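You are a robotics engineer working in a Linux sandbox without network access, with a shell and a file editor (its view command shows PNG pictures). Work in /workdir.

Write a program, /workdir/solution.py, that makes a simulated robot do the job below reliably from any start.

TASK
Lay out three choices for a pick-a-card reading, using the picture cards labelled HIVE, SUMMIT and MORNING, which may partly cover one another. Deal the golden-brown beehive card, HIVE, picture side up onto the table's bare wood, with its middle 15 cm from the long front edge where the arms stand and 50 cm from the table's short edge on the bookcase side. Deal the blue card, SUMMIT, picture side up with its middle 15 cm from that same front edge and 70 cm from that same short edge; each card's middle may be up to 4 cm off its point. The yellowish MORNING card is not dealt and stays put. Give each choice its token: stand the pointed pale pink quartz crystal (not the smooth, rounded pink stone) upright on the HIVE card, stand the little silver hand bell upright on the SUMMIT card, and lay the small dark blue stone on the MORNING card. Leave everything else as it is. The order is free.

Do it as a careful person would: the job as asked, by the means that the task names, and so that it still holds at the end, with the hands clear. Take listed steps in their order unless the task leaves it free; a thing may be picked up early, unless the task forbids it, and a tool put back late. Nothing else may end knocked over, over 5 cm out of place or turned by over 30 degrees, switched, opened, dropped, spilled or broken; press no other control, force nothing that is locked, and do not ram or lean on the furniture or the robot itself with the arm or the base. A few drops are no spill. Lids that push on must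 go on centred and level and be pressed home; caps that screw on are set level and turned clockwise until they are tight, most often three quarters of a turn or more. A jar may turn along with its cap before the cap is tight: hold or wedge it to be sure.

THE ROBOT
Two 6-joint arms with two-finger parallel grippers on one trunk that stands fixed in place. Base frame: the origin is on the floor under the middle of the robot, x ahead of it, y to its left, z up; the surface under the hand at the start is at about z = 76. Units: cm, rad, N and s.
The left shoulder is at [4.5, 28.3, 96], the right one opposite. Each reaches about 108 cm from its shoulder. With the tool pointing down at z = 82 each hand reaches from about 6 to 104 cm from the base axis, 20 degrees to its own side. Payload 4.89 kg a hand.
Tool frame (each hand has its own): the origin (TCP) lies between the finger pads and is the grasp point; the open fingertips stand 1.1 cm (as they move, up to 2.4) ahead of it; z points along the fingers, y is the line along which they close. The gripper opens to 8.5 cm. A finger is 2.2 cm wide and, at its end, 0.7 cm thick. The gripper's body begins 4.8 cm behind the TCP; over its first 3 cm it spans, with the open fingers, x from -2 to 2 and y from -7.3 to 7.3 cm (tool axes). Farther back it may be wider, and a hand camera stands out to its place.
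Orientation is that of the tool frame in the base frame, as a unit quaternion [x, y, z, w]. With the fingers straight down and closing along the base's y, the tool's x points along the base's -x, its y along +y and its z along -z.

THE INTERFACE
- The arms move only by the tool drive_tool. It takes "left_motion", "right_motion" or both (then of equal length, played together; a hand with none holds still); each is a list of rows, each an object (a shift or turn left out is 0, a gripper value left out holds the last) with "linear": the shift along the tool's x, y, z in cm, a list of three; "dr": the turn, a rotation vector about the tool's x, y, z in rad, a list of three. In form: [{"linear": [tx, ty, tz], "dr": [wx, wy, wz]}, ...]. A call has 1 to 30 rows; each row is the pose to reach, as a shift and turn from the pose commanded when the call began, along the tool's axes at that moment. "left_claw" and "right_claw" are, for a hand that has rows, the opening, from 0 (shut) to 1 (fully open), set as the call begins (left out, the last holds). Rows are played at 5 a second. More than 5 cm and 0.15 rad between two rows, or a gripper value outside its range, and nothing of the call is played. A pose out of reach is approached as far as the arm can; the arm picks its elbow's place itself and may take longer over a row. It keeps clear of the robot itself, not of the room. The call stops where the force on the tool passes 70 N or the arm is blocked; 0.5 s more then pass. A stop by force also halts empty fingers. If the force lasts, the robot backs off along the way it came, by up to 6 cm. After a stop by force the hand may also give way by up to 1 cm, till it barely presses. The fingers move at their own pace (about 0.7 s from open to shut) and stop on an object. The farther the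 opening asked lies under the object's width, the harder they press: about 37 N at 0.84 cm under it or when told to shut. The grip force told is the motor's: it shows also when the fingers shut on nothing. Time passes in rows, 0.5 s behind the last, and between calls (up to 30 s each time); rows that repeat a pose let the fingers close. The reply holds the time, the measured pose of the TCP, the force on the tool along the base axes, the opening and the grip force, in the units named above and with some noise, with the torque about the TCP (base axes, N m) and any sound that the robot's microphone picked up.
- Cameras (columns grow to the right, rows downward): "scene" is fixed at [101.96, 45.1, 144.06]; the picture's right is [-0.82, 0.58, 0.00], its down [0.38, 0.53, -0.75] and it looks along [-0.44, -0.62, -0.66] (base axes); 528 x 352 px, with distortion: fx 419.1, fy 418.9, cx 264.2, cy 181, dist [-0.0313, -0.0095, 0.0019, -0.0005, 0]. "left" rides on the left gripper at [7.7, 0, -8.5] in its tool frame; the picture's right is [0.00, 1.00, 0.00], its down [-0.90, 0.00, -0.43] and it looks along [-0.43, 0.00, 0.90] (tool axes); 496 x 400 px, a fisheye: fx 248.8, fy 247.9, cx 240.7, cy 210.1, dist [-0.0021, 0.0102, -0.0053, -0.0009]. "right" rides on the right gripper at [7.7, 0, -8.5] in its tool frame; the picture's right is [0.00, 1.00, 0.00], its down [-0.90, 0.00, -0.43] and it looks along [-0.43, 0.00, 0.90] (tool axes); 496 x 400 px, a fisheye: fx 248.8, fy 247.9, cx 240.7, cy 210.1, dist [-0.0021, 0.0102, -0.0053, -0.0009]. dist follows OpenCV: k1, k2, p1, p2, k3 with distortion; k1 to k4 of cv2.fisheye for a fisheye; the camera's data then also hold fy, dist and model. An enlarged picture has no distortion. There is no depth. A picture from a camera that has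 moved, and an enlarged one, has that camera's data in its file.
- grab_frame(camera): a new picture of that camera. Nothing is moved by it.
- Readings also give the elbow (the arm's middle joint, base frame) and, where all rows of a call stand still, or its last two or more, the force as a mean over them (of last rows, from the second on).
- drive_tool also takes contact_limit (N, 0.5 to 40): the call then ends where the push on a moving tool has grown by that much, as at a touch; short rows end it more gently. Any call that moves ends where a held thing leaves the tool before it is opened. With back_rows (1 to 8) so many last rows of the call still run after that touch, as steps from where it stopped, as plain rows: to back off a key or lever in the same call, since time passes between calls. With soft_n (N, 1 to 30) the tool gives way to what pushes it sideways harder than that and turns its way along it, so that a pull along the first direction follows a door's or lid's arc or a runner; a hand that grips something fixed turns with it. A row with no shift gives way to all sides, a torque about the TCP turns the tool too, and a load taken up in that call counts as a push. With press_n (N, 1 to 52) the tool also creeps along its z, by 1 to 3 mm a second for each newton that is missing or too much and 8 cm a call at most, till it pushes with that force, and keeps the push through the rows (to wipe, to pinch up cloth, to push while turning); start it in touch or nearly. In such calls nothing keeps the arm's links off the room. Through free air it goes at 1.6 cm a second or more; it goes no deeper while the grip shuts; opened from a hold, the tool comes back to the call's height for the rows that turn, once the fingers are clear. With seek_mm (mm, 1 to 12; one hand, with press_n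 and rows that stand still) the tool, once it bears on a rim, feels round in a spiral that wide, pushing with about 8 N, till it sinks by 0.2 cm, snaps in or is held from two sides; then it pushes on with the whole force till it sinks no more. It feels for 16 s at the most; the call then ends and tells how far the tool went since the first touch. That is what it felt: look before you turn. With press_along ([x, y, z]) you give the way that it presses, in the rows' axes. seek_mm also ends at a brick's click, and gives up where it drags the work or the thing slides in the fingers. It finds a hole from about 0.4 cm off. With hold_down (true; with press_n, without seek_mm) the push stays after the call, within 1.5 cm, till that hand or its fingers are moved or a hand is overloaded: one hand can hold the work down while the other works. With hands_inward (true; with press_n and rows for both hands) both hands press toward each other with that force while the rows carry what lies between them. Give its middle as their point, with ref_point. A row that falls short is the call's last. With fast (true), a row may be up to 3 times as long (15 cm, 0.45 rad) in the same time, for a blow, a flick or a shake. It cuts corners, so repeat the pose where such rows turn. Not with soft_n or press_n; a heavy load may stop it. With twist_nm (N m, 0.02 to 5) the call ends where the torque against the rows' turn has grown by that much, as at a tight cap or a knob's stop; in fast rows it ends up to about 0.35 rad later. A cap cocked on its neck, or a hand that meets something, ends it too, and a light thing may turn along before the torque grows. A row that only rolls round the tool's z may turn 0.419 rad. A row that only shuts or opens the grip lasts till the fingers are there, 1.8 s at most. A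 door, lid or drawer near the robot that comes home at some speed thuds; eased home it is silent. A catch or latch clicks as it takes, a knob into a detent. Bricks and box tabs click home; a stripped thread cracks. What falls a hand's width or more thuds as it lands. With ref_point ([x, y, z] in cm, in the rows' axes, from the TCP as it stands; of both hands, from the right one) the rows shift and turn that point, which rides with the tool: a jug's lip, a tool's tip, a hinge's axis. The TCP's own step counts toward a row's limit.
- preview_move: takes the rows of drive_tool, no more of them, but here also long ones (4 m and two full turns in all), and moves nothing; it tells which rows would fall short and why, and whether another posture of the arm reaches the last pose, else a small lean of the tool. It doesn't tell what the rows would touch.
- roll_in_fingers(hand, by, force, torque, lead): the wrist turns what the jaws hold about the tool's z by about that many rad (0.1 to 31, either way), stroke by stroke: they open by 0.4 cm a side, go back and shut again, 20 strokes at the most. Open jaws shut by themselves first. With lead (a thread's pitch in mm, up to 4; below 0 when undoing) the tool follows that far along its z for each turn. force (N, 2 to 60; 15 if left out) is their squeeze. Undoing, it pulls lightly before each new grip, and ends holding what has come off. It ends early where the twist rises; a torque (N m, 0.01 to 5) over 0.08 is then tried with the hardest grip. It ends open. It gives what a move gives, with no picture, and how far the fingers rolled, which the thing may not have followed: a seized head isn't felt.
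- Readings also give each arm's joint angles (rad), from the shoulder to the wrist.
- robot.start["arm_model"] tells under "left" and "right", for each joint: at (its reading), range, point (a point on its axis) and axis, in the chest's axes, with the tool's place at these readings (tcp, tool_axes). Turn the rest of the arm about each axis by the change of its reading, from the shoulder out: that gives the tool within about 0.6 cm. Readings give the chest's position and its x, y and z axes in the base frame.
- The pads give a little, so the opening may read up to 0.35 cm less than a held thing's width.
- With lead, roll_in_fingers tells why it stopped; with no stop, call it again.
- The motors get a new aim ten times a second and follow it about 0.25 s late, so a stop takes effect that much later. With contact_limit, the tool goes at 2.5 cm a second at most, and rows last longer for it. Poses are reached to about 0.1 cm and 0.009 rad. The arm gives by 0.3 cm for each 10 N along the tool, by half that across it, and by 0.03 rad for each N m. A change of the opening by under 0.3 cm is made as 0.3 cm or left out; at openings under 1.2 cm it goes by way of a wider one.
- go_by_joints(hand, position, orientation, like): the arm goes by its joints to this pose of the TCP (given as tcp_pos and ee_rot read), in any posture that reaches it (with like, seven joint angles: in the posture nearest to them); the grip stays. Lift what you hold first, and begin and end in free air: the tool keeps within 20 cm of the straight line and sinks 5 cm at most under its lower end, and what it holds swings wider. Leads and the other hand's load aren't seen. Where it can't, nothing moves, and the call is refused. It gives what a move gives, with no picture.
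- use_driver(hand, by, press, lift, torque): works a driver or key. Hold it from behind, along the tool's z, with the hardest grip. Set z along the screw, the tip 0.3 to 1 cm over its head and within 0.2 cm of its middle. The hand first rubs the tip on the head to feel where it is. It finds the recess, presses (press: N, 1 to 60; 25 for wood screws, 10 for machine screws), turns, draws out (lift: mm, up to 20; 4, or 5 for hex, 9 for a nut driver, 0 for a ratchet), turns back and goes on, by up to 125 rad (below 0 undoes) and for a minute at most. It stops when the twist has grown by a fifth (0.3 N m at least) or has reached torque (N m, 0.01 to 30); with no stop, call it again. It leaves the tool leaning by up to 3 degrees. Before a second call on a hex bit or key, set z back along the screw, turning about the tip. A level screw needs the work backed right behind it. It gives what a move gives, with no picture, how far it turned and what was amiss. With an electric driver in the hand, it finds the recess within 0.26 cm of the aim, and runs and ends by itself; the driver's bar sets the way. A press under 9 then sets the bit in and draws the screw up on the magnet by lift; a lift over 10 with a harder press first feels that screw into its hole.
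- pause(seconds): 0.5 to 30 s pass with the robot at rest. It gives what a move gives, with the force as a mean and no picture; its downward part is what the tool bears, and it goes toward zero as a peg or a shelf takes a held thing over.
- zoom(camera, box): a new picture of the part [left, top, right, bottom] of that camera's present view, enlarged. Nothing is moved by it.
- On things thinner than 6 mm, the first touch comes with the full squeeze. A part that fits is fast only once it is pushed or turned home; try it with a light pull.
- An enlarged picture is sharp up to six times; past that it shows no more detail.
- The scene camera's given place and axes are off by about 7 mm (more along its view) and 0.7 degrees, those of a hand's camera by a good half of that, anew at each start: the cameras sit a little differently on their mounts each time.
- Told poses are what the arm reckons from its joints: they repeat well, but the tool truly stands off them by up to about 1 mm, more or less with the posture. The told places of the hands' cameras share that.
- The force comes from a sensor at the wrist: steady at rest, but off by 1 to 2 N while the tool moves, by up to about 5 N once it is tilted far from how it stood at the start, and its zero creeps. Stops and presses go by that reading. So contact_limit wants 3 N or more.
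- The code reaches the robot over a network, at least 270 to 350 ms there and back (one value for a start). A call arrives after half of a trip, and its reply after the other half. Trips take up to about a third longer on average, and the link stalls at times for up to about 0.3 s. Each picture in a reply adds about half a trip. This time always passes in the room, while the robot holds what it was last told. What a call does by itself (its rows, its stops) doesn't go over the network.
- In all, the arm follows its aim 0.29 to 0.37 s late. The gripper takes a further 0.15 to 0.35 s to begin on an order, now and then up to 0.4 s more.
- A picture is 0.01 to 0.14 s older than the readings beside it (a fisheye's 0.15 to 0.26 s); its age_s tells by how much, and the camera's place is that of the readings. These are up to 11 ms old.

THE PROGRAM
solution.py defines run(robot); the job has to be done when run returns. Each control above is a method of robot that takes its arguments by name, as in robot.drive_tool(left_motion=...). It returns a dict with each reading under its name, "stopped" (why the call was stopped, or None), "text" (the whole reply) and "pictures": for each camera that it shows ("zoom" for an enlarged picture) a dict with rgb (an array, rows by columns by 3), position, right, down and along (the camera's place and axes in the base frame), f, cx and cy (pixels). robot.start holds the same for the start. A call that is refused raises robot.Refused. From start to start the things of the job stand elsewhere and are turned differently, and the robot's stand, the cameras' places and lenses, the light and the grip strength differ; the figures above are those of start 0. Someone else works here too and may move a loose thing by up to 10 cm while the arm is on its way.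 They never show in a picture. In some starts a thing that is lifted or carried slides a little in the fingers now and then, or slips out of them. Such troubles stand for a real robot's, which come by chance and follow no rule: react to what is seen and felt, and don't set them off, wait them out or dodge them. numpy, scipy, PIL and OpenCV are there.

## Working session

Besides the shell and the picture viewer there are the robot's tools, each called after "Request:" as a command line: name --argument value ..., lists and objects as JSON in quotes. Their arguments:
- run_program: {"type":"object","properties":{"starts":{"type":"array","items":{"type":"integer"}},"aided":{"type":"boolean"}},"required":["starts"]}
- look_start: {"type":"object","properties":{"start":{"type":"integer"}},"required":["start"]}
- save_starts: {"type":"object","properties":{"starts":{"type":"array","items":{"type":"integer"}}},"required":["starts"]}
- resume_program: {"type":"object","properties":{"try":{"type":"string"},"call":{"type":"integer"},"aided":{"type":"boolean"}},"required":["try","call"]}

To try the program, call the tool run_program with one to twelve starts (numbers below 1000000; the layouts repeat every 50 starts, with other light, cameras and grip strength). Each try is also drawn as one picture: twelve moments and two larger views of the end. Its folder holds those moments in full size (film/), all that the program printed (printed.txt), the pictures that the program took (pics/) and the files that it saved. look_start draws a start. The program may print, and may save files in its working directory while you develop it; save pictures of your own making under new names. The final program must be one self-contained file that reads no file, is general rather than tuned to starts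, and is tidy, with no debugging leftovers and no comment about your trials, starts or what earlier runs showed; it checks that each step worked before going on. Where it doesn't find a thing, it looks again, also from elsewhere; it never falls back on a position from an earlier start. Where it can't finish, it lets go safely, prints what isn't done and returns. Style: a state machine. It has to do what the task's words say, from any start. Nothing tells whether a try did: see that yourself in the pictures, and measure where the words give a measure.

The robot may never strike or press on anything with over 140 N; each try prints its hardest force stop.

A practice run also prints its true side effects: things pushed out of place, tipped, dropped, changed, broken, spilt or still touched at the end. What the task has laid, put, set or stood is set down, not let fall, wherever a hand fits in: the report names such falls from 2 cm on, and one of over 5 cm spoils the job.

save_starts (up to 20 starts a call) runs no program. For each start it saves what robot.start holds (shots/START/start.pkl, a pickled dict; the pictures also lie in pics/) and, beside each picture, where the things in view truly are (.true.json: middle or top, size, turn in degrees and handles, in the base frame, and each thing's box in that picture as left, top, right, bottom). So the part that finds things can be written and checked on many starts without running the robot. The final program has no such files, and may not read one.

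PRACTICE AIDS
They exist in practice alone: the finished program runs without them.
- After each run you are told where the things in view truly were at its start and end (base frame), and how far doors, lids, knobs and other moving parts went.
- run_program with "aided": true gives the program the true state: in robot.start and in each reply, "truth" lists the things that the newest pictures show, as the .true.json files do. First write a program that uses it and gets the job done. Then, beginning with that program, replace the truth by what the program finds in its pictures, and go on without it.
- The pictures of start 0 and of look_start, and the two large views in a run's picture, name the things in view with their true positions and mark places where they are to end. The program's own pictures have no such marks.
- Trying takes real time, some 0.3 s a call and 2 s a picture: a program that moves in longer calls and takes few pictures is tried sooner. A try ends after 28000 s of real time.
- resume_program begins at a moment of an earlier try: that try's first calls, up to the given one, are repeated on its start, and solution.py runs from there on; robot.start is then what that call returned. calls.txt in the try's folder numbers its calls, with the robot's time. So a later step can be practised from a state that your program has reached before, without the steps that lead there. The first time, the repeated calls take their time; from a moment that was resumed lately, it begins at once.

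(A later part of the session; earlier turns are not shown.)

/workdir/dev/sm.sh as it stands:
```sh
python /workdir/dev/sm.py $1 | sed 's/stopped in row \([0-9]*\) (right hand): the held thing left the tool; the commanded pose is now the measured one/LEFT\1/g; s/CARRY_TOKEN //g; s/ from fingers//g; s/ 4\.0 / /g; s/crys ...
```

Request:
run_program --starts '[7,29,21,14,16,10]'

```text
start 7: the program ran to its end; ended at 719 s after 255 calls; force stops 0; side effects: none; picture: runs/020_start7/film.png
truly, at the start (base frame, cm): hive card middle [84.6, 8.1, 76.8], its own corners [[76.4, 10.7, 77.1], [79.2, 1.5, 76.3], [92.8, 5.5, 76.4], [90.0, 14.8, 77.1]], 100% lying open; bare table edge top [48.5, 0.0, 76.0], turned -90.0 degrees; summit card middle [85.9, 7.3, 76.6], its own corners [[79.9, 13.5, 77.2], [82.3, -0.5, 76.1], [91.9, 1.2, 76.1], [89.4, 15.1, 77.1]], 100% lying open; quartz crystal middle [87.3, -26.3, 77.5], turned -53.0 degrees; hand bell middle [88.1, -15.4, 78.8], turned 99.0 degrees; blue stone middle [41.6, -22.6, 76.8], turned -170.0 degrees; morning card middle [87.0, 5.1, 76.1], its own corners [[79.1, 8.6, 76.0], [80.9, -1.0, 76.1], [94.8, 1.6, 76.0], [93.1, 11.1, 76.0]], 100% lying open; trust card middle [72.0, -42.6, 76.9], its own corners [[64.8, -37.9, 76.8], [65.0, -47.6, 76.8], [79.2, -47.3, 76.9], [79.0, -37.6, 76.9]], 100% lying open; moss card middle [72.0, -42.5, 76.8], its own corners [[64.8, -37.8, 76.8], [65.0, -47.5, 76.8], [79.2, -47.2, 76.8], [79.0, -37.5, 76.8]], 100% lying open; ember card middle [71.9, -42.5, 76.5], its own corners [[64.7, -37.8, 76.4], [64.9, -47.5, 76.4], [79.1, -47.2, 76.5], [78.9, -37.5, 76.4]], 100% lying open; frost card middle [72.0, -42.5, 76.3], its own corners [[64.8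, -37.7, 76.2], [65.0, -47.4, 76.2], [79.2, -47.2, 76.2], [79.0, -37.5, 76.2]], 100% lying open; harvest card middle [72.0, -42.5, 76.1], its own corners [[64.8, -37.8, 76.1], [65.0, -47.5, 76.1], [79.2, -47.2, 76.1], [79.0, -37.5, 76.1]], 100% lying open; lighter trigger middle [85.4, -38.5, 76.9], slid to -0.0 (shut 0.0, open 0.9); candle lighter middle [85.6, -41.3, 76.9], turned -90.0 degrees; bottle cap middle [90.1, 21.4, 83.5], turned -70.0 degrees; marbled listen card middle [72.5, -56.5, 76.1], its own corners [[64.9, -52.4, 76.0], [65.9, -62.1, 76.0], [80.1, -60.6, 76.0], [79.0, -51.0, 76.0]], 100% lying open
truly, at the end (base frame, cm): hive card middle [50.5, 19.9, 76.0], its own corners [[43.9, 25.4, 76.0], [42.9, 15.8, 76.0], [57.0, 14.3, 76.0], [58.1, 23.9, 76.0]], 100% lying open; bare table edge top [48.5, 0.0, 76.0], turned -90.0 degrees; summit card middle [50.4, -0.1, 76.0], its own corners [[44.0, 5.6, 76.0], [47.4, -8.2, 76.0], [56.8, -5.9, 76.0], [53.4, 7.9, 76.0]], 100% lying open; quartz crystal middle [50.1, 19.9, 77.6], turned 34.0 degrees; hand bell middle [50.3, 0.2, 78.8], turned 122.0 degrees; blue stone middle [86.6, 5.0, 76.9], turned -162.0 degrees; morning card middle [87.0, 5.0, 76.0], its own corners [[79.2, 8.5, 76.0], [80.9, -1.1, 76.1], [94.9, 1.5, 76.0], [93.1, 11.0, 76.0]], 100% lying open; renewal card middle [71.9, 54.9, 76.2], its own corners [[65.2, 60.3, 76.1], [64.5, 50.6, 76.1], [78.6, 49.5, 76.1], [79.4, 59.2, 76.1]], 100% lying open; bloom card middle [72.0, 54.9, 76.1], its own corners [[65.3, 60.3, 76.1], [64.5, 50.7, 76.1], [78.7, 49.5, 76.1], [79.5, 59.2, 76.1]], 100% lying open; pink stone middle [73.0, 54.9, 77.0], turned -74.0 degrees; marbled listen card middle [72.5, -56.5, 76.1], its own corners [[64.9,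 -52.4, 76.0], [65.9, -62.1, 76.0], [80.1, -60.6, 76.0], [79.0, -51.0, 76.0]], 100% lying open; trust card middle [72.0, -42.6, 76.9], its own corners [[64.8, -37.9, 76.8], [65.0, -47.6, 76.8], [79.2, -47.3, 76.9], [79.0, -37.6, 76.9]], 100% lying open; moss card middle [72.0, -42.5, 76.8], its own corners [[64.8, -37.8, 76.8], [65.0, -47.5, 76.8], [79.2, -47.2, 76.8], [79.0, -37.5, 76.8]], 100% lying open; shelter card middle [71.4, 41.1, 76.2], its own corners [[64.0, 45.5, 76.1], [64.6, 35.8, 76.1], [78.8, 36.7, 76.1], [78.2, 46.4, 76.1]], 100% lying open; purple stone middle [72.5, 41.0, 77.0], turned 145.0 degrees; rain card middle [71.5, 40.9, 76.1], its own corners [[64.1, 45.3, 76.1], [64.7, 35.6, 76.1], [78.9, 36.6, 76.1], [78.2, 46.3, 76.1]], 100% lying open
truly, parts that move: lighter trigger slides from 0 (shut) to 9 (open) mm: -0 at the start, -0 to -0 on the way, -0 at the end
CARRY_TOKEN: the quartz crystal slipped
The reading is laid out.

start 29: the program ran to its end; ended at 692 s after 251 calls; force stops 0; side effects: none; picture: runs/020_start29/film.png
truly, at the start (base frame, cm): hive card middle [89.6, 3.1, 76.8], its own corners [[81.4, 5.7, 77.1], [84.2, -3.5, 76.3], [97.8, 0.5, 76.4], [95.0, 9.8, 77.1]], 100% lying open; bare table edge top [53.5, -5.0, 76.0], turned -90.0 degrees; summit card middle [90.9, 2.3, 76.6], its own corners [[84.9, 8.5, 77.2], [87.3, -5.5, 76.1], [96.9, -3.8, 76.1], [94.4, 10.1, 77.1]], 100% lying open; quartz crystal middle [72.5, -19.5, 77.5], turned 84.0 degrees; hand bell middle [77.5, -20.2, 78.8], turned -11.0 degrees; blue stone middle [60.4, -2.5, 76.8], turned -41.0 degrees; morning card middle [92.0, 0.1, 76.1], its own corners [[84.1, 3.6, 76.0], [85.9, -6.0, 76.1], [99.8, -3.4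, 76.0], [98.1, 6.1, 76.0]], 100% lying open; marbled begin card middle [76.4, -9.1, 76.1], its own corners [[70.5, -2.9, 76.0], [68.4, -12.4, 76.0], [82.3, -15.4, 76.0], [84.3, -5.9, 76.1]], 100% lying open; shelter card middle [76.4, 36.1, 76.2], its own corners [[69.0, 40.5, 76.1], [69.6, 30.8, 76.1], [83.8, 31.7, 76.1], [83.2, 41.4, 76.1]], 100% lying open; purple stone middle [77.5, 36.0, 77.0], turned 145.0 degrees; rain card middle [76.5, 35.9, 76.1], its own corners [[69.1, 40.3, 76.1], [69.7, 30.6, 76.1], [83.9, 31.6, 76.1], [83.2, 41.3, 76.1]], 100% lying open
truly, at the end (base frame, cm): hive card middle [55.3, 14.7, 76.0], its own corners [[46.8, 16.1, 76.0], [50.8, 7.3, 76.0], [63.7, 13.2, 76.0], [59.7, 22.1, 76.0]], 100% lying open; bare table edge top [53.5, -5.0, 76.0], turned -90.0 degrees; summit card middle [55.2, -5.2, 76.0], its own corners [[49.9, 1.6, 76.0], [50.8, -12.6, 76.0], [60.5, -12.0, 76.0], [59.6, 2.2, 76.0]], 100% lying open; quartz crystal middle [55.3, 14.6, 77.6], turned 68.0 degrees; hand bell middle [55.3, -5.1, 78.8], turned -5.0 degrees; blue stone middle [91.9, 0.2, 76.9], turned 10.0 degrees; morning card middle [92.0, 0.1, 76.0], its own corners [[84.1, 3.6, 76.0], [85.8, -5.9, 76.1], [99.8, -3.4, 76.0], [98.1, 6.1, 76.0]], 100% lying open; marbled listen card middle [77.5, -61.5, 76.1], its own corners [[69.9, -57.4, 76.0], [70.9, -67.1, 76.0], [85.1, -65.6, 76.0], [84.0, -56.0, 76.0]], 100% lying open
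truly, parts that move: lighter trigger slides from 0 (shut) to 9 (open) mm: -0 at the start, -0 to -0 on the way, -0 at the end
The reading is laid out.

start 21: the program ran to its end; ended at 780 s after 272 calls; force stops 0; side effects: none; picture: runs/020_start21/film.png
truly, at the start (base frame, cm): hive card middle [84.6, 8.1, 76.8], its own corners [[76.4, 10.7, 77.1], [79.2, 1.5, 76.3], [92.8, 5.5, 76.4], [90.0, 14.8, 77.1]], 100% lying open; bare table edge top [48.5, 0.0, 76.0], turned -90.0 degrees; summit card middle [85.9, 7.3, 76.6], its own corners [[79.9, 13.5, 77.2], [82.3, -0.5, 76.1], [91.9, 1.2, 76.1], [89.4, 15.1, 77.1]], 100% lying open; quartz crystal middle [75.6, -13.4, 77.5], turned -3.0 degrees; hand bell middle [80.0, -25.5, 78.8], turned -58.0 degrees; blue stone middle [58.0, -8.4, 76.8], turned 69.0 degrees; morning card middle [87.0, 5.1, 76.1], its own corners [[79.1, 8.6, 76.0], [80.9, -1.0, 76.1], [94.8, 1.6, 76.0], [93.1, 11.1, 76.0]], 100% lying open; purple stone middle [72.5, 41.0, 77.0], turned 145.0 degrees; shelter card middle [71.4, 41.1, 76.2], its own corners [[64.0, 45.5, 76.1], [64.6, 35.8, 76.1], [78.8, 36.7, 76.1], [78.2, 46.4, 76.1]], 100% lying open; rain card middle [71.5, 40.9, 76.1], its own corners [[64.1, 45.3, 76.1], [64.7, 35.6, 76.1], [78.9, 36.6, 76.1], [78.2, 46.3, 76.1]], 100% lying open; bottle cap middle [90.1, 21.4, 83.5], turned -70.0 degrees; white tealight middle [87.5, 33.0, 76.7], turned -90.0 degrees; mint oil bottle middle [90.1, 21.4, 80.0], turned -70.0 degrees; jasper chip middle [86.7, 19.7, 76.3], turned -70.0 degrees; bottle cap middle [92.2, 15.0, 83.5], turned -56.0 degrees; green stone middle [87.7, 14.6, 76.4], turned -52.0 degrees
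truly, at the end (base frame, cm): hive card middle [50.2, 19.7, 76.0], its own corners [[41.8, 21.6, 76.0], [45.4, 12.6, 76.0], [58.6, 17.7, 76.0], [55.1, 26.7, 76.0]], 100% lying open; bare table edge top [48.5, 0.0, 76.0], turned -90.0 degrees; summit card middle [50.3, -0.3, 76.0], its own corners [[43.0, 4.2, 76.0], [48.7, -8.8, 76.0], [57.6, -4.9, 76.0], [51.9, 8.1, 76.0]], 100% lying open; quartz crystal middle [50.2, 19.5, 77.6], turned 57.0 degrees; hand bell middle [50.3, -0.3, 78.8], turned -97.0 degrees; blue stone middle [87.0, 5.0, 76.9], turned 30.0 degrees; morning card middle [86.9, 5.1, 76.0], its own corners [[79.1, 8.7, 76.0], [80.8, -0.9, 76.1], [94.8, 1.6, 76.0], [93.1, 11.1, 76.0]], 100% lying open; renewal card middle [71.9, 54.9, 76.2], its own corners [[65.2, 60.3, 76.1], [64.5, 50.6, 76.1], [78.6, 49.5, 76.1], [79.4, 59.2, 76.1]], 100% lying open; bloom card middle [72.0, 54.9, 76.1], its own corners [[65.3, 60.3, 76.1], [64.5, 50.7, 76.1], [78.7, 49.5, 76.1], [79.5, 59.2, 76.1]], 100% lying open; marbled listen card middle [72.5, -56.5, 76.1], its own corners [[64.9, -52.4, 76.0], [65.9, -62.1, 76.0], [80.1, -60.6, 76.0], [79.0, -51.0, 76.0]], 100% lying open; pink stone middle [73.0, 54.9, 77.0], turned -74.0 degrees; trust card middle [72.0, -42.6, 76.9], its own corners [[64.8, -37.9, 76.8], [65.0, -47.6, 76.8], [79.2, -47.3, 76.9], [79.0, -37.6, 76.9]], 100% lying open; moss card middle [72.0, -42.5, 76.8], its own corners [[64.8, -37.8, 76.8], [65.0, -47.5, 76.8], [79.2, -47.2, 76.8], [79.0, -37.5, 76.8]], 100% lying open; ember card middle [71.9, -42.5, 76.5], its own corners [[64.7, -37.8, 76.4], [64.9, -47.5, 76.4], [79.1, -47.2, 76.5], [78.9, -37.5, 76.4]], 100% lying open; nest card middle [72.0, -42.5, 76.5], its own corners [[64.8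, -37.8, 76.5], [65.0, -47.5, 76.5], [79.2, -47.2, 76.5], [79.0, -37.5, 76.5]], 100% lying open; shelter card middle [71.4, 41.1, 76.2], its own corners [[64.0, 45.5, 76.1], [64.6, 35.8, 76.1], [78.8, 36.7, 76.1], [78.2, 46.4, 76.1]], 100% lying open
truly, parts that move: lighter trigger slides from 0 (shut) to 9 (open) mm: -0 at the start, -0 to -0 on the way, -0 at the end
CARRY_TOKEN: the hand bell slipped
CARRY_TOKEN: the quartz crystal slipped
The reading is laid out.

start 14: the program ran to its end; ended at 725 s after 254 calls; force stops 0; side effects: none; picture: runs/020_start14/film.png
truly, at the start (base frame, cm): hive card middle [89.6, 13.1, 76.8], its own corners [[81.4, 15.7, 77.1], [84.2, 6.5, 76.3], [97.8, 10.5, 76.4], [95.0, 19.8, 77.1]], 100% lying open; bare table edge top [53.5, 5.0, 76.0], turned -90.0 degrees; summit card middle [90.9, 12.3, 76.6], its own corners [[84.9, 18.5, 77.2], [87.3, 4.5, 76.1], [96.9, 6.2, 76.1], [94.4, 20.1, 77.1]], 100% lying open; quartz crystal middle [96.0, -24.2, 77.5], turned 123.0 degrees; hand bell middle [90.7, -15.8, 78.8], turned 14.0 degrees; blue stone middle [47.3, -13.1, 76.8], turned 24.0 degrees; morning card middle [92.0, 10.1, 76.1], its own corners [[84.1, 13.6, 76.0], [85.9, 4.0, 76.1], [99.8, 6.6, 76.0], [98.1, 16.1, 76.0]], 100% lying open; trust card middle [77.0, -37.6, 76.9], its own corners [[69.8, -32.9, 76.8], [70.0, -42.6, 76.8], [84.2, -42.3, 76.9], [84.0, -32.6, 76.9]], 100% lying open; moss card middle [77.0, -37.5, 76.8], its own corners [[69.8, -32.8, 76.8], [70.0, -42.5, 76.8], [84.2, -42.2, 76.8], [84.0, -32.5, 76.8]], 100% lying open; breeze card middle [77.0, -37.5, 76.8], its own corners [[69.7, -32.9, 76.7], [70.0, -42.6, 76.7], [84.2, -42.2, 76.7], [83.9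, -32.5, 76.7]], 100% lying open; nest card middle [77.0, -37.5, 76.5], its own corners [[69.8, -32.8, 76.5], [70.0, -42.5, 76.5], [84.2, -42.2, 76.5], [84.0, -32.5, 76.5]], 100% lying open; ember card middle [76.9, -37.5, 76.5], its own corners [[69.7, -32.8, 76.4], [69.9, -42.5, 76.4], [84.1, -42.2, 76.5], [83.9, -32.5, 76.4]], 100% lying open; frost card middle [77.0, -37.5, 76.3], its own corners [[69.8, -32.7, 76.2], [70.0, -42.4, 76.2], [84.2, -42.2, 76.2], [84.0, -32.5, 76.2]], 100% lying open; harvest card middle [77.0, -37.5, 76.1], its own corners [[69.8, -32.8, 76.1], [70.0, -42.5, 76.1], [84.2, -42.2, 76.1], [84.0, -32.5, 76.1]], 100% lying open; marbled begin card middle [76.4, 0.9, 76.1], its own corners [[70.5, 7.1, 76.0], [68.4, -2.4, 76.0], [82.3, -5.4, 76.0], [84.3, 4.1, 76.1]], 100% lying open; marbled breathe card middle [79.4, 2.3, 76.0], its own corners [[71.7, 6.1, 76.0], [73.1, -3.5, 76.0], [87.1, -1.5, 76.0], [85.7, 8.1, 76.0]], 100% lying open
truly, at the end (base frame, cm): hive card middle [55.2, 24.7, 76.0], its own corners [[46.9, 26.8, 76.0], [50.3, 17.7, 76.0], [63.6, 22.6, 76.0], [60.2, 31.7, 76.0]], 100% lying open; bare table edge top [53.5, 5.0, 76.0], turned -90.0 degrees; summit card middle [55.2, 4.8, 76.0], its own corners [[47.8, 9.2, 76.0], [53.8, -3.7, 76.0], [62.6, 0.4, 76.0], [56.6, 13.3, 76.0]], 100% lying open; quartz crystal middle [55.0, 24.7, 77.6], turned -118.0 degrees; hand bell middle [55.2, 5.0, 78.8], turned 48.0 degrees; blue stone middle [91.9, 10.2, 76.9], turned -3.0 degrees; morning card middle [91.9, 10.6, 76.0], its own corners [[83.9, 13.7, 76.0], [86.1, 4.2, 76.1], [99.9, 7.5, 76.0], [97.7, 16.9, 76.0]], 100% lying open; renewal card middle [76.9, 59.9, 76.2], its own corners [[70.2, 65.3, 76.1], [69.5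, 55.6, 76.1], [83.6, 54.5, 76.1], [84.4, 64.2, 76.1]], 100% lying open; bloom card middle [77.0, 59.9, 76.1], its own corners [[70.3, 65.3, 76.1], [69.6, 55.7, 76.1], [83.7, 54.5, 76.1], [84.5, 64.2, 76.1]], 100% lying open; thaw card middle [77.0, 59.9, 76.0], its own corners [[70.3, 65.4, 76.0], [69.5, 55.7, 76.0], [83.7, 54.5, 76.0], [84.5, 64.2, 76.0]], 100% lying open; pink stone middle [78.0, 59.9, 77.0], turned -74.0 degrees
truly, parts that move: lighter trigger slides from 0 (shut) to 9 (open) mm: -0 at the start, -0 to -0 on the way, -0 at the end; card box lid turns from 0 (shut) to 105 (open) degrees: -0 at the start, -0 to -0 on the way, -0 at the end
The reading is laid out.

start 16: the program ran to its end; ended at 911 s after 343 calls; force stops 0; side effects: none; picture: runs/020_start16/film.png
truly, at the start (base frame, cm): hive card middle [89.6, 8.1, 76.8], its own corners [[81.4, 10.7, 77.1], [84.2, 1.5, 76.3], [97.8, 5.5, 76.4], [95.0, 14.8, 77.1]], 100% lying open; bare table edge top [53.5, 0.0, 76.0], turned -90.0 degrees; summit card middle [90.9, 7.3, 76.6], its own corners [[84.9, 13.5, 77.2], [87.3, -0.5, 76.1], [96.9, 1.2, 76.1], [94.4, 15.1, 77.1]], 100% lying open; quartz crystal middle [73.9, -17.2, 77.5], turned -85.0 degrees; hand bell middle [101.1, -24.2, 78.8], turned 105.0 degrees; blue stone middle [56.8, 2.8, 76.8], turned -12.0 degrees; morning card middle [92.0, 5.1, 76.1], its own corners [[84.1, 8.6, 76.0], [85.9, -1.0, 76.1], [99.8, 1.6, 76.0], [98.1, 11.1, 76.0]], 100% lying open; marbled begin card middle [76.4, -4.1, 76.1], its own corners [[70.5, 2.1, 76.0], [68.4, -7.4, 76.0], [82.3, -10.4, 76.0], [84.3, -0.9, 76.1]], 100% lying open; shelter card middle [76.4, 41.1, 76.2], its own corners [[69.0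, 45.5, 76.1], [69.6, 35.8, 76.1], [83.8, 36.7, 76.1], [83.2, 46.4, 76.1]], 100% lying open; rain card middle [76.5, 40.9, 76.1], its own corners [[69.1, 45.3, 76.1], [69.7, 35.6, 76.1], [83.9, 36.6, 76.1], [83.2, 46.3, 76.1]], 100% lying open; purple stone middle [77.5, 41.0, 77.0], turned 145.0 degrees; marbled breathe card middle [79.4, -2.7, 76.0], its own corners [[71.7, 1.1, 76.0], [73.1, -8.5, 76.0], [87.1, -6.5, 76.0], [85.7, 3.1, 76.0]], 100% lying open; trust card middle [77.0, -42.6, 76.9], its own corners [[69.8, -37.9, 76.8], [70.0, -47.6, 76.8], [84.2, -47.3, 76.9], [84.0, -37.6, 76.9]], 100% lying open; moss card middle [77.0, -42.5, 76.8], its own corners [[69.8, -37.8, 76.8], [70.0, -47.5, 76.8], [84.2, -47.2, 76.8], [84.0, -37.5, 76.8]], 100% lying open; nest card middle [77.0, -42.5, 76.5], its own corners [[69.8, -37.8, 76.5], [70.0, -47.5, 76.5], [84.2, -47.2, 76.5], [84.0, -37.5, 76.5]], 100% lying open; ember card middle [76.9, -42.5, 76.5], its own corners [[69.7, -37.8, 76.4], [69.9, -47.5, 76.4], [84.1, -47.2, 76.5], [83.9, -37.5, 76.4]], 100% lying open
truly, at the end (base frame, cm): hive card middle [55.4, 19.7, 76.0], its own corners [[48.6, 25.0, 76.0], [48.0, 15.3, 76.0], [62.1, 14.3, 76.0], [62.8, 24.0, 76.0]], 100% lying open; bare table edge top [53.5, 0.0, 76.0], turned -90.0 degrees; summit card middle [55.2, -0.3, 76.0], its own corners [[49.5, 6.1, 76.0], [51.3, -8.0, 76.0], [60.9, -6.8, 76.0], [59.2, 7.3, 76.0]], 100% lying open; quartz crystal middle [55.2, 19.7, 77.6], turned -114.0 degrees; hand bell middle [55.3, -0.2, 78.8], turned 149.0 degrees; blue stone middle [92.1, 5.3, 76.9], turned 14.0 degrees; morning card middle [91.9, 5.2, 76.0], its own corners [[84.0, 8.6, 76.0], [85.8, -0.9, 76.1], [99.8, 1.8, 76.0], [98.0,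 11.3, 76.0]], 100% lying open; renewal card middle [76.9, 54.9, 76.2], its own corners [[70.2, 60.3, 76.1], [69.5, 50.6, 76.1], [83.6, 49.5, 76.1], [84.4, 59.2, 76.1]], 100% lying open; bloom card middle [77.0, 54.9, 76.1], its own corners [[70.3, 60.3, 76.1], [69.5, 50.7, 76.1], [83.7, 49.5, 76.1], [84.5, 59.2, 76.1]], 100% lying open; marbled listen card middle [77.5, -56.5, 76.1], its own corners [[69.9, -52.4, 76.0], [70.9, -62.1, 76.0], [85.1, -60.6, 76.0], [84.0, -51.0, 76.0]], 100% lying open; pink stone middle [78.0, 54.9, 77.0], turned -74.0 degrees
truly, parts that move: lighter trigger slides from 0 (shut) to 9 (open) mm: -0 at the start, -0 to -0 on the way, -0 at the end
The reading is laid out.

start 10: the program ran to its end; ended at 821 s after 284 calls; force stops 0; side effects: none; picture: runs/020_start10/film.png
truly, at the start (base frame, cm): hive card middle [79.6, 13.1, 76.8], its own corners [[71.4, 15.7, 77.1], [74.2, 6.5, 76.3], [87.8, 10.5, 76.4], [85.0, 19.8, 77.1]], 100% lying open; bare table edge top [43.5, 5.0, 76.0], turned -90.0 degrees; summit card middle [80.9, 12.3, 76.6], its own corners [[74.9, 18.5, 77.2], [77.3, 4.5, 76.1], [86.9, 6.2, 76.1], [84.4, 20.1, 77.1]], 100% lying open; quartz crystal middle [73.2, -11.5, 77.5], turned 38.0 degrees; hand bell middle [83.8, -17.7, 78.8], turned -175.0 degrees; blue stone middle [38.4, 2.7, 76.8], turned -79.0 degrees; morning card middle [82.0, 10.1, 76.1], its own corners [[74.1, 13.6, 76.0], [75.9, 4.0, 76.1], [89.8, 6.6, 76.0], [88.1, 16.1, 76.0]], 100% lying open; purple stone middle [67.5, 46.0, 77.0], turned 145.0 degrees; shelter card middle [66.4, 46.1, 76.2], its own corners [[59.0, 50.5, 76.1], [59.6, 40.8, 76.1], [73.8, 41.7, 76.1], [73.2, 51.4, 76.1]], 100%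 lying open; rain card middle [66.5, 45.9, 76.1], its own corners [[59.1, 50.3, 76.1], [59.7, 40.6, 76.1], [73.9, 41.6, 76.1], [73.2, 51.3, 76.1]], 100% lying open; marbled begin card middle [66.4, 0.9, 76.1], its own corners [[60.5, 7.1, 76.0], [58.4, -2.4, 76.0], [72.3, -5.4, 76.0], [74.3, 4.1, 76.1]], 100% lying open; marbled breathe card middle [69.4, 2.3, 76.0], its own corners [[61.7, 6.1, 76.0], [63.1, -3.5, 76.0], [77.1, -1.5, 76.0], [75.7, 8.1, 76.0]], 100% lying open; bottle cap middle [85.1, 26.4, 83.5], turned -70.0 degrees; trust card middle [67.0, -37.6, 76.9], its own corners [[59.8, -32.9, 76.8], [60.0, -42.6, 76.8], [74.2, -42.3, 76.9], [74.0, -32.6, 76.9]], 100% lying open; moss card middle [67.0, -37.5, 76.8], its own corners [[59.8, -32.8, 76.8], [60.0, -42.5, 76.8], [74.2, -42.2, 76.8], [74.0, -32.5, 76.8]], 100% lying open; breeze card middle [67.0, -37.5, 76.8], its own corners [[59.7, -32.9, 76.7], [60.0, -42.6, 76.7], [74.2, -42.2, 76.7], [73.9, -32.5, 76.7]], 100% lying open
truly, at the end (base frame, cm): hive card middle [45.1, 24.7, 76.0], its own corners [[36.9, 27.4, 76.0], [39.6, 18.1, 76.0], [53.3, 22.1, 76.0], [50.6, 31.4, 76.0]], 100% lying open; bare table edge top [43.5, 5.0, 76.0], turned -90.0 degrees; summit card middle [43.8, 6.8, 76.0], its own corners [[36.5, 11.3, 76.0], [42.3, -1.7, 76.0], [51.2, 2.3, 76.0], [45.3, 15.3, 76.0]], 100% lying open; quartz crystal middle [45.2, 24.6, 77.6], turned 61.0 degrees; hand bell middle [46.4, 3.9, 78.8], turned -161.0 degrees; blue stone middle [82.0, 9.8, 76.9], turned -136.0 degrees; morning card middle [82.0, 10.1, 76.0], its own corners [[74.1, 13.6, 76.0], [75.9, 4.0, 76.1], [89.8, 6.6, 76.0], [88.1, 16.1, 76.0]], 100% lying open; pink stone middle [68.0, 59.9, 77.0], turned -74.0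 degrees; renewal card middle [66.9, 59.9, 76.2], its own corners [[60.2, 65.3, 76.1], [59.5, 55.6, 76.1], [73.6, 54.5, 76.1], [74.4, 64.2, 76.1]], 100% lying open; bloom card middle [67.0, 59.9, 76.1], its own corners [[60.3, 65.3, 76.1], [59.6, 55.7, 76.1], [73.7, 54.5, 76.1], [74.5, 64.2, 76.1]], 100% lying open; marbled listen card middle [67.5, -51.5, 76.1], its own corners [[59.9, -47.4, 76.0], [60.9, -57.1, 76.0], [75.1, -55.6, 76.0], [74.0, -45.9, 76.0]], 100% lying open; purple stone middle [67.5, 46.0, 77.0], turned 145.0 degrees; shelter card middle [66.4, 46.1, 76.2], its own corners [[59.0, 50.5, 76.1], [59.6, 40.8, 76.1], [73.8, 41.7, 76.1], [73.2, 51.4, 76.1]], 100% lying open; rain card middle [66.5, 45.9, 76.1], its own corners [[59.1, 50.3, 76.1], [59.7, 40.6, 76.1], [73.9, 41.6, 76.1], [73.2, 51.3, 76.1]], 100% lying open; trust card middle [67.0, -37.6, 76.9], its own corners [[59.8, -32.9, 76.8], [60.0, -42.6, 76.8], [74.2, -42.3, 76.9], [74.0, -32.6, 76.9]], 100% lying open; moss card middle [67.0, -37.5, 76.8], its own corners [[59.8, -32.8, 76.8], [60.0, -42.5, 76.8], [74.2, -42.2, 76.8], [74.0, -32.5, 76.8]], 100% lying open
truly, parts that move: lighter trigger slides from 0 (shut) to 9 (open) mm: -0 at the start, -0 to -0 on the way, -0 at the end
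CARRY_TOKEN: the quartz crystal slipped
CARRY_TOKEN: the quartz crystal did not arrive (stopped in row 7 (right hand): the held thing left the tool; the commanded pose is now the measured one)
The reading is laid out.
```

```bash
cd /workdir && cat dev/sm.py && grep -n '##' runs/020_start10/log.txt | cut -c1-170 | tail -80
```

```text
# short summary of run logs
import sys,re,glob,ast,numpy as np
for d in sorted(glob.glob('/workdir/runs/'+sys.argv[1]+'_*')):
    L=open(d+'/log.txt').read().split('\n'); o=[]; m={}; errs=[0]
    for i,l in enumerate(L):
        l=l.replace(', ',',')
        if l.startswith('## tok'):
            w=l.split(); v=float(w[-1]); ok=v>{'stone':.5,'crystal':.43,'bell':.32}[w[2]]
            if ok and 'LYING' not in l and w[-5]=='4.0': m.setdefault(w[2],[]).append(v)
            else: o.append(' '.join(w[2:4]+w[6:7]+w[8:9]+w[-1:]))
        elif l.startswith('## card'):
            w=l.split(); v=float(w[-1])
            if v>.58: m.setdefault('card',[]).append(v)
            else: o.append(l[3:])
        elif l.startswith('## hover'): m.setdefault('h'+l.split()[2][:2],[]).append(float(l.split()[-1]))
        elif l.startswith('## true'): errs.append(float(l.split()[-1]))
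        elif l.startswith('## PRINT'): o.append('!'+l[9:].replace('the ','').replace('quartz ','') if l[9:] else '\n')
        elif l.startswith('## grip'): o.append('g'+l.split()[2])
        elif l.startswith('## touch'): o.append('t'+l.split()[3]+('' if 'True' in l else 'NONE'))
        elif l.startswith('## carry') and float(l.split()[-1])>.5: o.append(l[3:])
        elif re.search('stopped|short|sound|heard',l) and 'as much as' not in l: o.append(re.sub(r' F \[.*?\]','',l)[:170])
    print(d.split('_')[-1],'err',max(errs),' '.join(f'{k}{min(v)}' for k,v in m.items()),'::','|'.join(o))
16:## table [30.25, 74.75] [1.0, 0.0] 27.5 139.75
21:## tok stone [38.4, 2.9] yaw 1.92 up r 4.0 s 0.90 m 0.86
25:## tok crystal [73.3, -11.5] yaw 0.61 up r 4.0 s 1.00 m 0.86
29:## tok bell [83.8, -17.7] yaw 2.61 up r 4.0 s 0.56 m 0.51
34:## card HIVE [79.7, 13.1, 76.8] 17 0.96
35:## route [79.7, 13.1] [67.0, 16.9] [48.2, 38.8]
37:## hovercard HIVE 0.86
40:## touch True 2.74 gap 0.24
51:## card HIVE [48.3, 38.6, 76.1] 16 0.88
56:## card SUMMIT [80.5, 12.7, 76.7] -78 0.98
57:## route [80.5, 12.7] [65.9, 21.2] [48.2, 8.8]
59:## hovercard SUMMIT 0.89
62:## touch True 3.7 gap 0.24
73:## card SUMMIT [49.0, 9.5, 76.0] -69 0.99
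78:## card MORNING [82.0, 10.1, 76.1] 10 0.94
80:## route [38.4, 2.9] [64.7, 12.5] [82.0, 10.1]
81:## carry [1.54, 0.3] [0.6, 0.3] [0.4, 0.0, 2.0] near 0.0
83:## hovertok stone d 0.05 m 0.90
86:## grip 2.6 2.85
91:## touch True 2.88 gap 2.6
99:## tok stone [82.1, 9.8] yaw 0.91 up r 4.0 s 0.88 m 0.86
101:## route [49.0, 9.5] [47.1, 7.1] [45.2, 4.8]
103:## hovercard SUMMIT 0.89
106:## touch True 2.73 gap 0.36
115:## card SUMMIT [45.2, 4.9, 76.1] -69 0.99
116:## route [48.3, 38.6] [46.8, 31.7] [45.2, 24.8]
118:## hovercard HIVE 0.67
121:## touch True 2.73 gap 0.2
131:## card HIVE [45.2, 24.8, 76.0] 16 0.91
133:## route [83.8, -17.7] [70.5, -24.4] [45.2, 4.9]
134:## carry [0.6, 0.15] [0.87, 0.15] [0.0, 0.0, 1.8] near 0.0
136:## hovertok bell d 0.09 m 0.41
139:## grip 1.84 3.85
144:## touch True 7.0 gap 1.33
152:## tok bell [46.4, 3.9] yaw 2.73 up r 4.0 s 0.81 m 0.80
153:## route [73.3, -11.5] [62.3, -6.9] [45.2, 24.8]
154:## carry [0.73, 0.3] [1.04, 0.3] [0.2, 0.0, 1.8] near 0.0
156:## hovertok crystal d 0.12 m 0.80
159:## grip 1.92 2.87
163:## PRINT CARRY_TOKEN: the quartz crystal slipped
171:## tok crystal [44.1, 21.1] yaw 5.5 LYING r 4.0 s 0.19 m -0.08
175:## tok crystal [48.2, 19.1] yaw 0.84 up r 11.0 s 0.74 m 0.68
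179:## tok crystal [48.2, 19.1] yaw 0.82 up r 4.0 s 0.73 m 0.67
180:## route [48.2, 19.1] [46.7, 21.9] [45.2, 24.8]
181:## carry [0.97, 0.3] [1.04, 0.3] [0.2, 0.0, 1.8] near 0.0
183:## hovertok crystal d 0.03 m 0.62
186:## grip 1.92 2.86
188:## PRINT CARRY_TOKEN: the quartz crystal did not arrive (stopped in row 7 (right hand): the held thing left the tool; the commanded pose is now the measured one)
190:## touch True 4.74 gap 0.88
199:## tok crystal [48.1, 19.2] yaw 0.96 up r 4.0 s 0.74 m 0.67
200:## route [48.1, 19.2] [46.7, 22.0] [45.2, 24.8]
201:## carry [0.97, 0.3] [1.04, 0.3] [0.2, 0.0, 1.8] near 0.0
203:## hovertok crystal d 0.15 m 0.64
206:## grip 1.96 2.87
210:## touch True 2.93 gap 1.96
218:## tok crystal [45.2, 24.7] yaw 0.95 up r 4.0 s 0.81 m 0.76
222:## tok stone [82.1, 9.8] yaw 0.89 up r 4.0 s 0.89 m 0.86
226:## tok crystal [45.2, 24.7] yaw 1.0 up r 4.0 s 0.80 m 0.76
230:## tok bell [46.4, 3.9] yaw 2.77 up r 4.0 s 0.82 m 0.80
236:## card HIVE [45.1, 24.6, 76.1] 16 0.86
241:## card SUMMIT [43.9, 6.8, 76.1] -66 0.91
246:## card MORNING [82.0, 10.1, 76.1] 10 0.85
248:## PRINT The reading is laid out.
```

View /workdir/runs/020_start10/film.png

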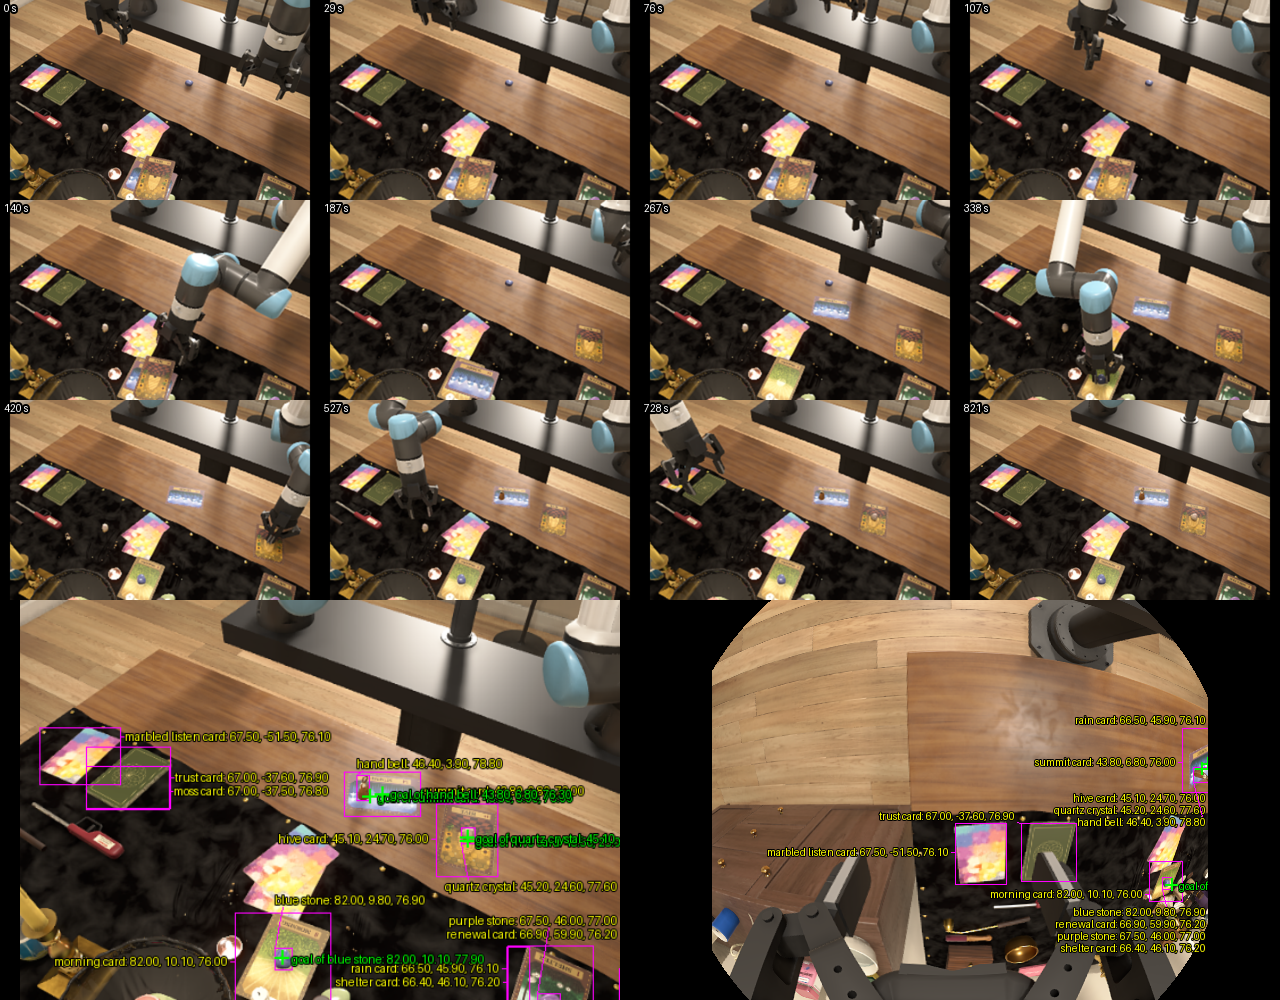

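```bash
cd /workdir && sed -n '135,150p;158,164p;184,194p' runs/020_start10/log.txt | cut -c1-220; dev/sm.sh 020 700; ls runs/020_start10/film
```

```text
  160 r 472.6 [83.59, -17.84, 86.9] F [-1.3, 0.2, 0.9] gap 4.67 0.1 
## hovertok bell d 0.09 m 0.41
  162 r 477.8 [83.55, -17.87, 79.85] F [-0.6, 0.3, 0.7] gap 4.67 0.1 
  163 r 480.6 [83.54, -17.87, 79.85] F [-0.6, 0.3, 0.6] gap 1.84 21.0 
## grip 1.84 3.85
  164 r 483.6 [83.59, -17.97, 82.86] F [-1.0, 0.8, 0.1] gap 1.8 20.9 
  165 r 490.6 [61.84, -14.82, 82.92] F [-0.7, 0.1, 0.0] gap 1.8 20.4 
  166 r 496.8 [44.97, 4.61, 82.99] F [0.0, 0.1, 0.3] gap 1.33 20.5 
  167 r 498.6 [44.99, 4.63, 83.0] F [-0.6, 0.5, 2.0] gap 1.33 20.9 stopped in row 4 (right hand): the force on the tool changed by as much as was asked; the commanded pose now l
## touch True 7.0 gap 1.33
  168 r 500.2 [44.97, 4.63, 83.06] F [-0.6, 0.7, 1.6] gap 1.33 21.2 
  169 r 503.0 [44.97, 4.63, 83.06] F [-0.3, 0.6, 0.7] gap 4.73 0.0 
  170 r 506.6 [44.99, 4.63, 90.07] F [-0.8, 0.6, 0.0] gap 4.73 0.0 
  171 r 509.5 [44.96, 4.63, 105.98] F [-0.9, 0.9, 0.2] gap 4.73 0.1 
  172 r 512.7 [35.23, 5.17, 105.98] F [0.0, 0.4, 0.0] gap 8.52 0.0 
  174 r 516.5 [37.63, -4.06, 105.96] F [-0.7, 1.1, -0.6] gap 8.52 0.0 
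  181 r 535.0 [73.09, -11.72, 78.87] F [-0.4, 0.5, 0.5] gap 1.92 20.8 
## grip 1.92 2.87
  182 r 537.8 [73.05, -11.77, 81.89] F [-0.6, 0.6, -0.1] gap 1.92 21.1 
  183 r 544.9 [51.81, 11.85, 81.9] F [-0.1, 0.0, 0.3] gap 1.92 20.3 
  184 r 547.8 [46.16, 22.43, 81.9] F [-0.5, 0.6, 0.5] gap 0.0 17.0 stopped in row 11 (right hand): the held thing left the tool; the commanded pose is now the measured one
## PRINT CARRY_TOKEN: the quartz crystal slipped
  185 r 550.6 [46.15, 22.44, 81.89] F [-0.3, 0.3, 0.9] gap 4.67 0.0 
  209 r 625.4 [48.0, 18.97, 78.92] F [-1.1, 0.7, 1.4] gap 4.67 0.2 
  210 r 628.0 [48.0, 18.97, 78.86] F [-1.1, 0.5, 1.5] gap 1.92 21.2 
## grip 1.92 2.86
  211 r 630.1 [48.03, 18.87, 81.47] F [-0.7, 0.6, -0.2] gap 0.88 20.6 stopped in row 7 (right hand): the held thing left the tool; the commanded pose is now the measured one
## PRINT CARRY_TOKEN: the quartz crystal did not arrive (stopped in row 7 (right hand): the held thing left the tool; the commanded pose is now the measured one)
  212 r 632.7 [48.04, 18.89, 80.74] F [0.4, 0.2, 1.2] gap 0.88 20.7 stopped in row 9 (right hand): the force on the tool changed by as much as was asked; the commanded pose now l
## touch True 4.74 gap 0.88
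  213 r 634.3 [48.04, 18.87, 80.87] F [0.0, -0.1, 0.5] gap 0.88 21.0 
  214 r 637.2 [48.04, 18.87, 80.87] F [0.1, 0.2, 0.7] gap 4.67 0.1 
  215 r 640.9 [48.01, 18.86, 87.87] F [0.0, 0.2, -0.1] gap 4.67 0.0 
  216 r 643.9 [48.03, 18.88, 105.99] F [-0.5, 0.3, 0.6] gap 4.67 0.0 
start10 err 0 stone0.86 crystal0.67 bell0.51 card0.85 hHI0.67 hSU0.89 hst0.9 hbe0.41 hcr0.62 :: t2.74|t3.7|g2.6|t2.88|t2.73|t2.73|g1.84|t7.0|g1.92|  184 r 547.8 [46.16,22.43,81.9] gap 0.0 17.0 LEFT11|!CARRY_TOKEN: crystal slipped|[44.1,21.1] L -0.08|[48.2,19.1] up 11.0 0.68|g1.92|  211 r 630.1 [48.03,18.87,81.47] gap 0.88 20.6 LEFT7|!CARRY_TOKEN: crystal did not arrive (stopped in row 7 (right hand): held thing left tool; commanded pose is now measured one)|t4.74|g1.96|t2.93|!The reading is laid out.
start14 err 0 stone0.81 crystal0.61 bell0.42 card0.84 hHI0.71 hSU0.94 hst0.84 hbe0.4 hcr0.93 :: [102.5,-63.0] L 0.09|[98.0,-48.1] L 0.16|t2.69|t3.26|g2.89|t2.92|t2.68|t2.68|g1.84|t3.87|g1.97|t2.9|!The reading is laid out.
start16 err 0 stone0.82 crystal0.62 bell0.51 card0.84 hHI0.7 hSU0.92 hst0.93 hbe0.49 hcr0.94 :: [98.9,-59.8] L 0.11|t2.77|t3.65|t2.74|t2.72|t2.72|t2.67|t2.69|t2.65|g2.56|t3.01|t2.68|t2.75|g1.87|t4.09|g2.02|t2.9|!The reading is laid out.
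start21 err 0 stone0.81 crystal0.74 bell0.45 card0.82 hHI0.79 hSU0.91 hst0.93 hbe0.47 hcr0.83 :: t2.64|t3.21|g2.64|t2.96|t2.62|t2.66|g1.83|  165 r 486.3 [63.59,-16.9,82.92] gap 0.31 36.1 LEFT21|!CARRY_TOKEN: hand bell slipped|t6.92|g1.83|t3.86|g2.36|  201 r 591.8 [53.66,11.74,81.82] gap 0.0 33.8 LEFT5|!CARRY_TOKEN: crystal slipped|g1.92|t2.97|!The reading is laid out.
start29 err 0 stone0.78 crystal0.69 bell0.55 card0.83 hHI0.76 hSU0.89 hst0.89 hbe0.6 hcr0.95 :: [69.1,-66.1] L 0.13|[98.0,-65.5] up 0.12|t2.7|t3.19|g2.52|t3.0|t2.68|t2.64|carry [0.59,0.3] [0.64,0.3] [0.0,0.0,1.8] near 2.11|g1.89|t3.88|g2.04|t2.94|!The reading is laid out.
start7 err 0 stone0.85 crystal0.67 bell0.41 card0.85 hHI0.69 hSU0.87 hst0.87 hbe0.42 hcr0.67 :: t2.72|t3.52|g2.52|t2.92|t2.67|t2.69|g1.85|t3.92|g1.92|  183 r 533.5 [64.09,-7.99,81.72] gap 0.0 28.7 LEFT30|!CARRY_TOKEN: crystal slipped|g2.04|t2.94|!The reading is laid out.
00_0s.png
01_29s.png
02_76s.png
03_107s.png
04_140s.png
05_187s.png
06_267s.png
07_338s.png
08_420s.png
09_527s.png
10_728s.png
11_821s.png
```

```bash
cd /workdir && grep -n '##' runs/020_start16/log.txt | cut -c1-150 | head -56; tail -5 runs/020_start10/calls.txt | cut -c1-200
```

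```text
16:## table [40.25, 69.75] [1.0, 0.0] 27.5 139.75
21:## tok stone [56.7, 2.9] yaw -0.22 up r 4.0 s 0.93 m 0.91
25:## tok crystal [73.9, -17.3] yaw 1.7 up r 4.0 s 0.99 m 0.94
29:## tok bell [98.9, -59.8] yaw 2.64 LYING r 4.0 s 0.14 m 0.11
33:## tok bell [101.0, -24.2] yaw 1.12 up r 4.0 s 0.53 m 0.51
38:## card HIVE [89.6, 8.1, 76.7] 17 0.96
39:## route [89.6, 8.1] [76.9, 11.9] [58.2, 33.8]
41:## hovercard HIVE 0.89
44:## touch True 2.77 gap 0.29
55:## card HIVE [57.0, 31.6, 76.0] -4 0.92
60:## card SUMMIT [90.4, 7.7, 76.7] -78 0.96
61:## route [90.4, 7.7] [82.3, 13.5] [65.2, 10.2]
63:## hovercard SUMMIT 0.94
66:## touch True 3.65 gap 0.29
77:## card SUMMIT [65.0, 10.1, 76.0] -80 0.98
78:## route [65.0, 10.1] [65.2, 10.2] [65.5, 10.2]
80:## hovercard SUMMIT 0.94
83:## touch True 2.74 gap 0.4
92:## card SUMMIT [65.5, 10.2, 76.0] -81 0.98
93:## route [65.5, 10.2] [65.5, 10.3] [65.5, 10.5]
95:## hovercard SUMMIT 0.94
98:## touch True 2.72 gap 0.36
107:## card SUMMIT [65.4, 10.5, 75.9] -81 0.98
108:## route [65.4, 10.5] [65.5, 10.5] [65.5, 10.5]
110:## hovercard SUMMIT 0.92
113:## touch True 2.72 gap 0.25
122:## card SUMMIT [65.5, 10.5, 76.0] -81 0.99
123:## route [65.5, 10.5] [65.5, 10.5] [65.5, 10.5]
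125:## hovercard SUMMIT 0.94
128:## touch True 2.67 gap 0.32
137:## card SUMMIT [65.5, 10.5, 76.0] -81 0.98
138:## route [65.5, 10.5] [65.5, 10.5] [65.5, 10.5]
140:## hovercard SUMMIT 0.94
143:## touch True 2.69 gap 0.22
152:## card SUMMIT [65.4, 10.6, 76.0] -81 0.98
153:## route [65.4, 10.6] [65.5, 10.5] [65.5, 10.5]
155:## hovercard SUMMIT 0.94
158:## touch True 2.65 gap 0.32
167:## card SUMMIT [65.5, 10.5, 76.0] -80 0.98
172:## card MORNING [91.9, 5.2, 76.0] 10 0.94
174:## route [56.7, 2.9] [77.3, 8.5] [91.9, 5.2]
175:## carry [0.12, 0.45] [0.5, 0.45] [0.4, 0.0, 2.08] near 0.0
177:## hovertok stone d 0.16 m 0.93
180:## grip 2.56 2.97
185:## touch True 3.01 gap 2.52
193:## tok stone [92.1, 5.2] yaw 3.18 up r 4.0 s 0.85 m 0.84
195:## route [65.5, 10.5] [61.9, 8.1] [55.2, -0.2]
197:## hovercard SUMMIT 0.94
200:## touch True 2.68 gap 0.32
210:## card SUMMIT [55.1, -0.2, 76.0] -83 0.99
211:## route [57.0, 31.6] [56.1, 25.7] [55.2, 19.8]
213:## hovercard HIVE 0.70
216:## touch True 2.75 gap 0.25
226:## card HIVE [55.3, 19.7, 76.1] -4 0.88
228:## route [101.0, -24.2] [67.6, -28.7] [55.1, -0.2]
229:## carry [0.18, 0.3] [0.7, 0.3] [0.0, 0.0, 1.8] near 0.0
280 811.7 s drive_tool
281 812.0 s zoom
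282 815.5 s drive_tool
283 815.8 s zoom
284 821.2 s drive_tool
```

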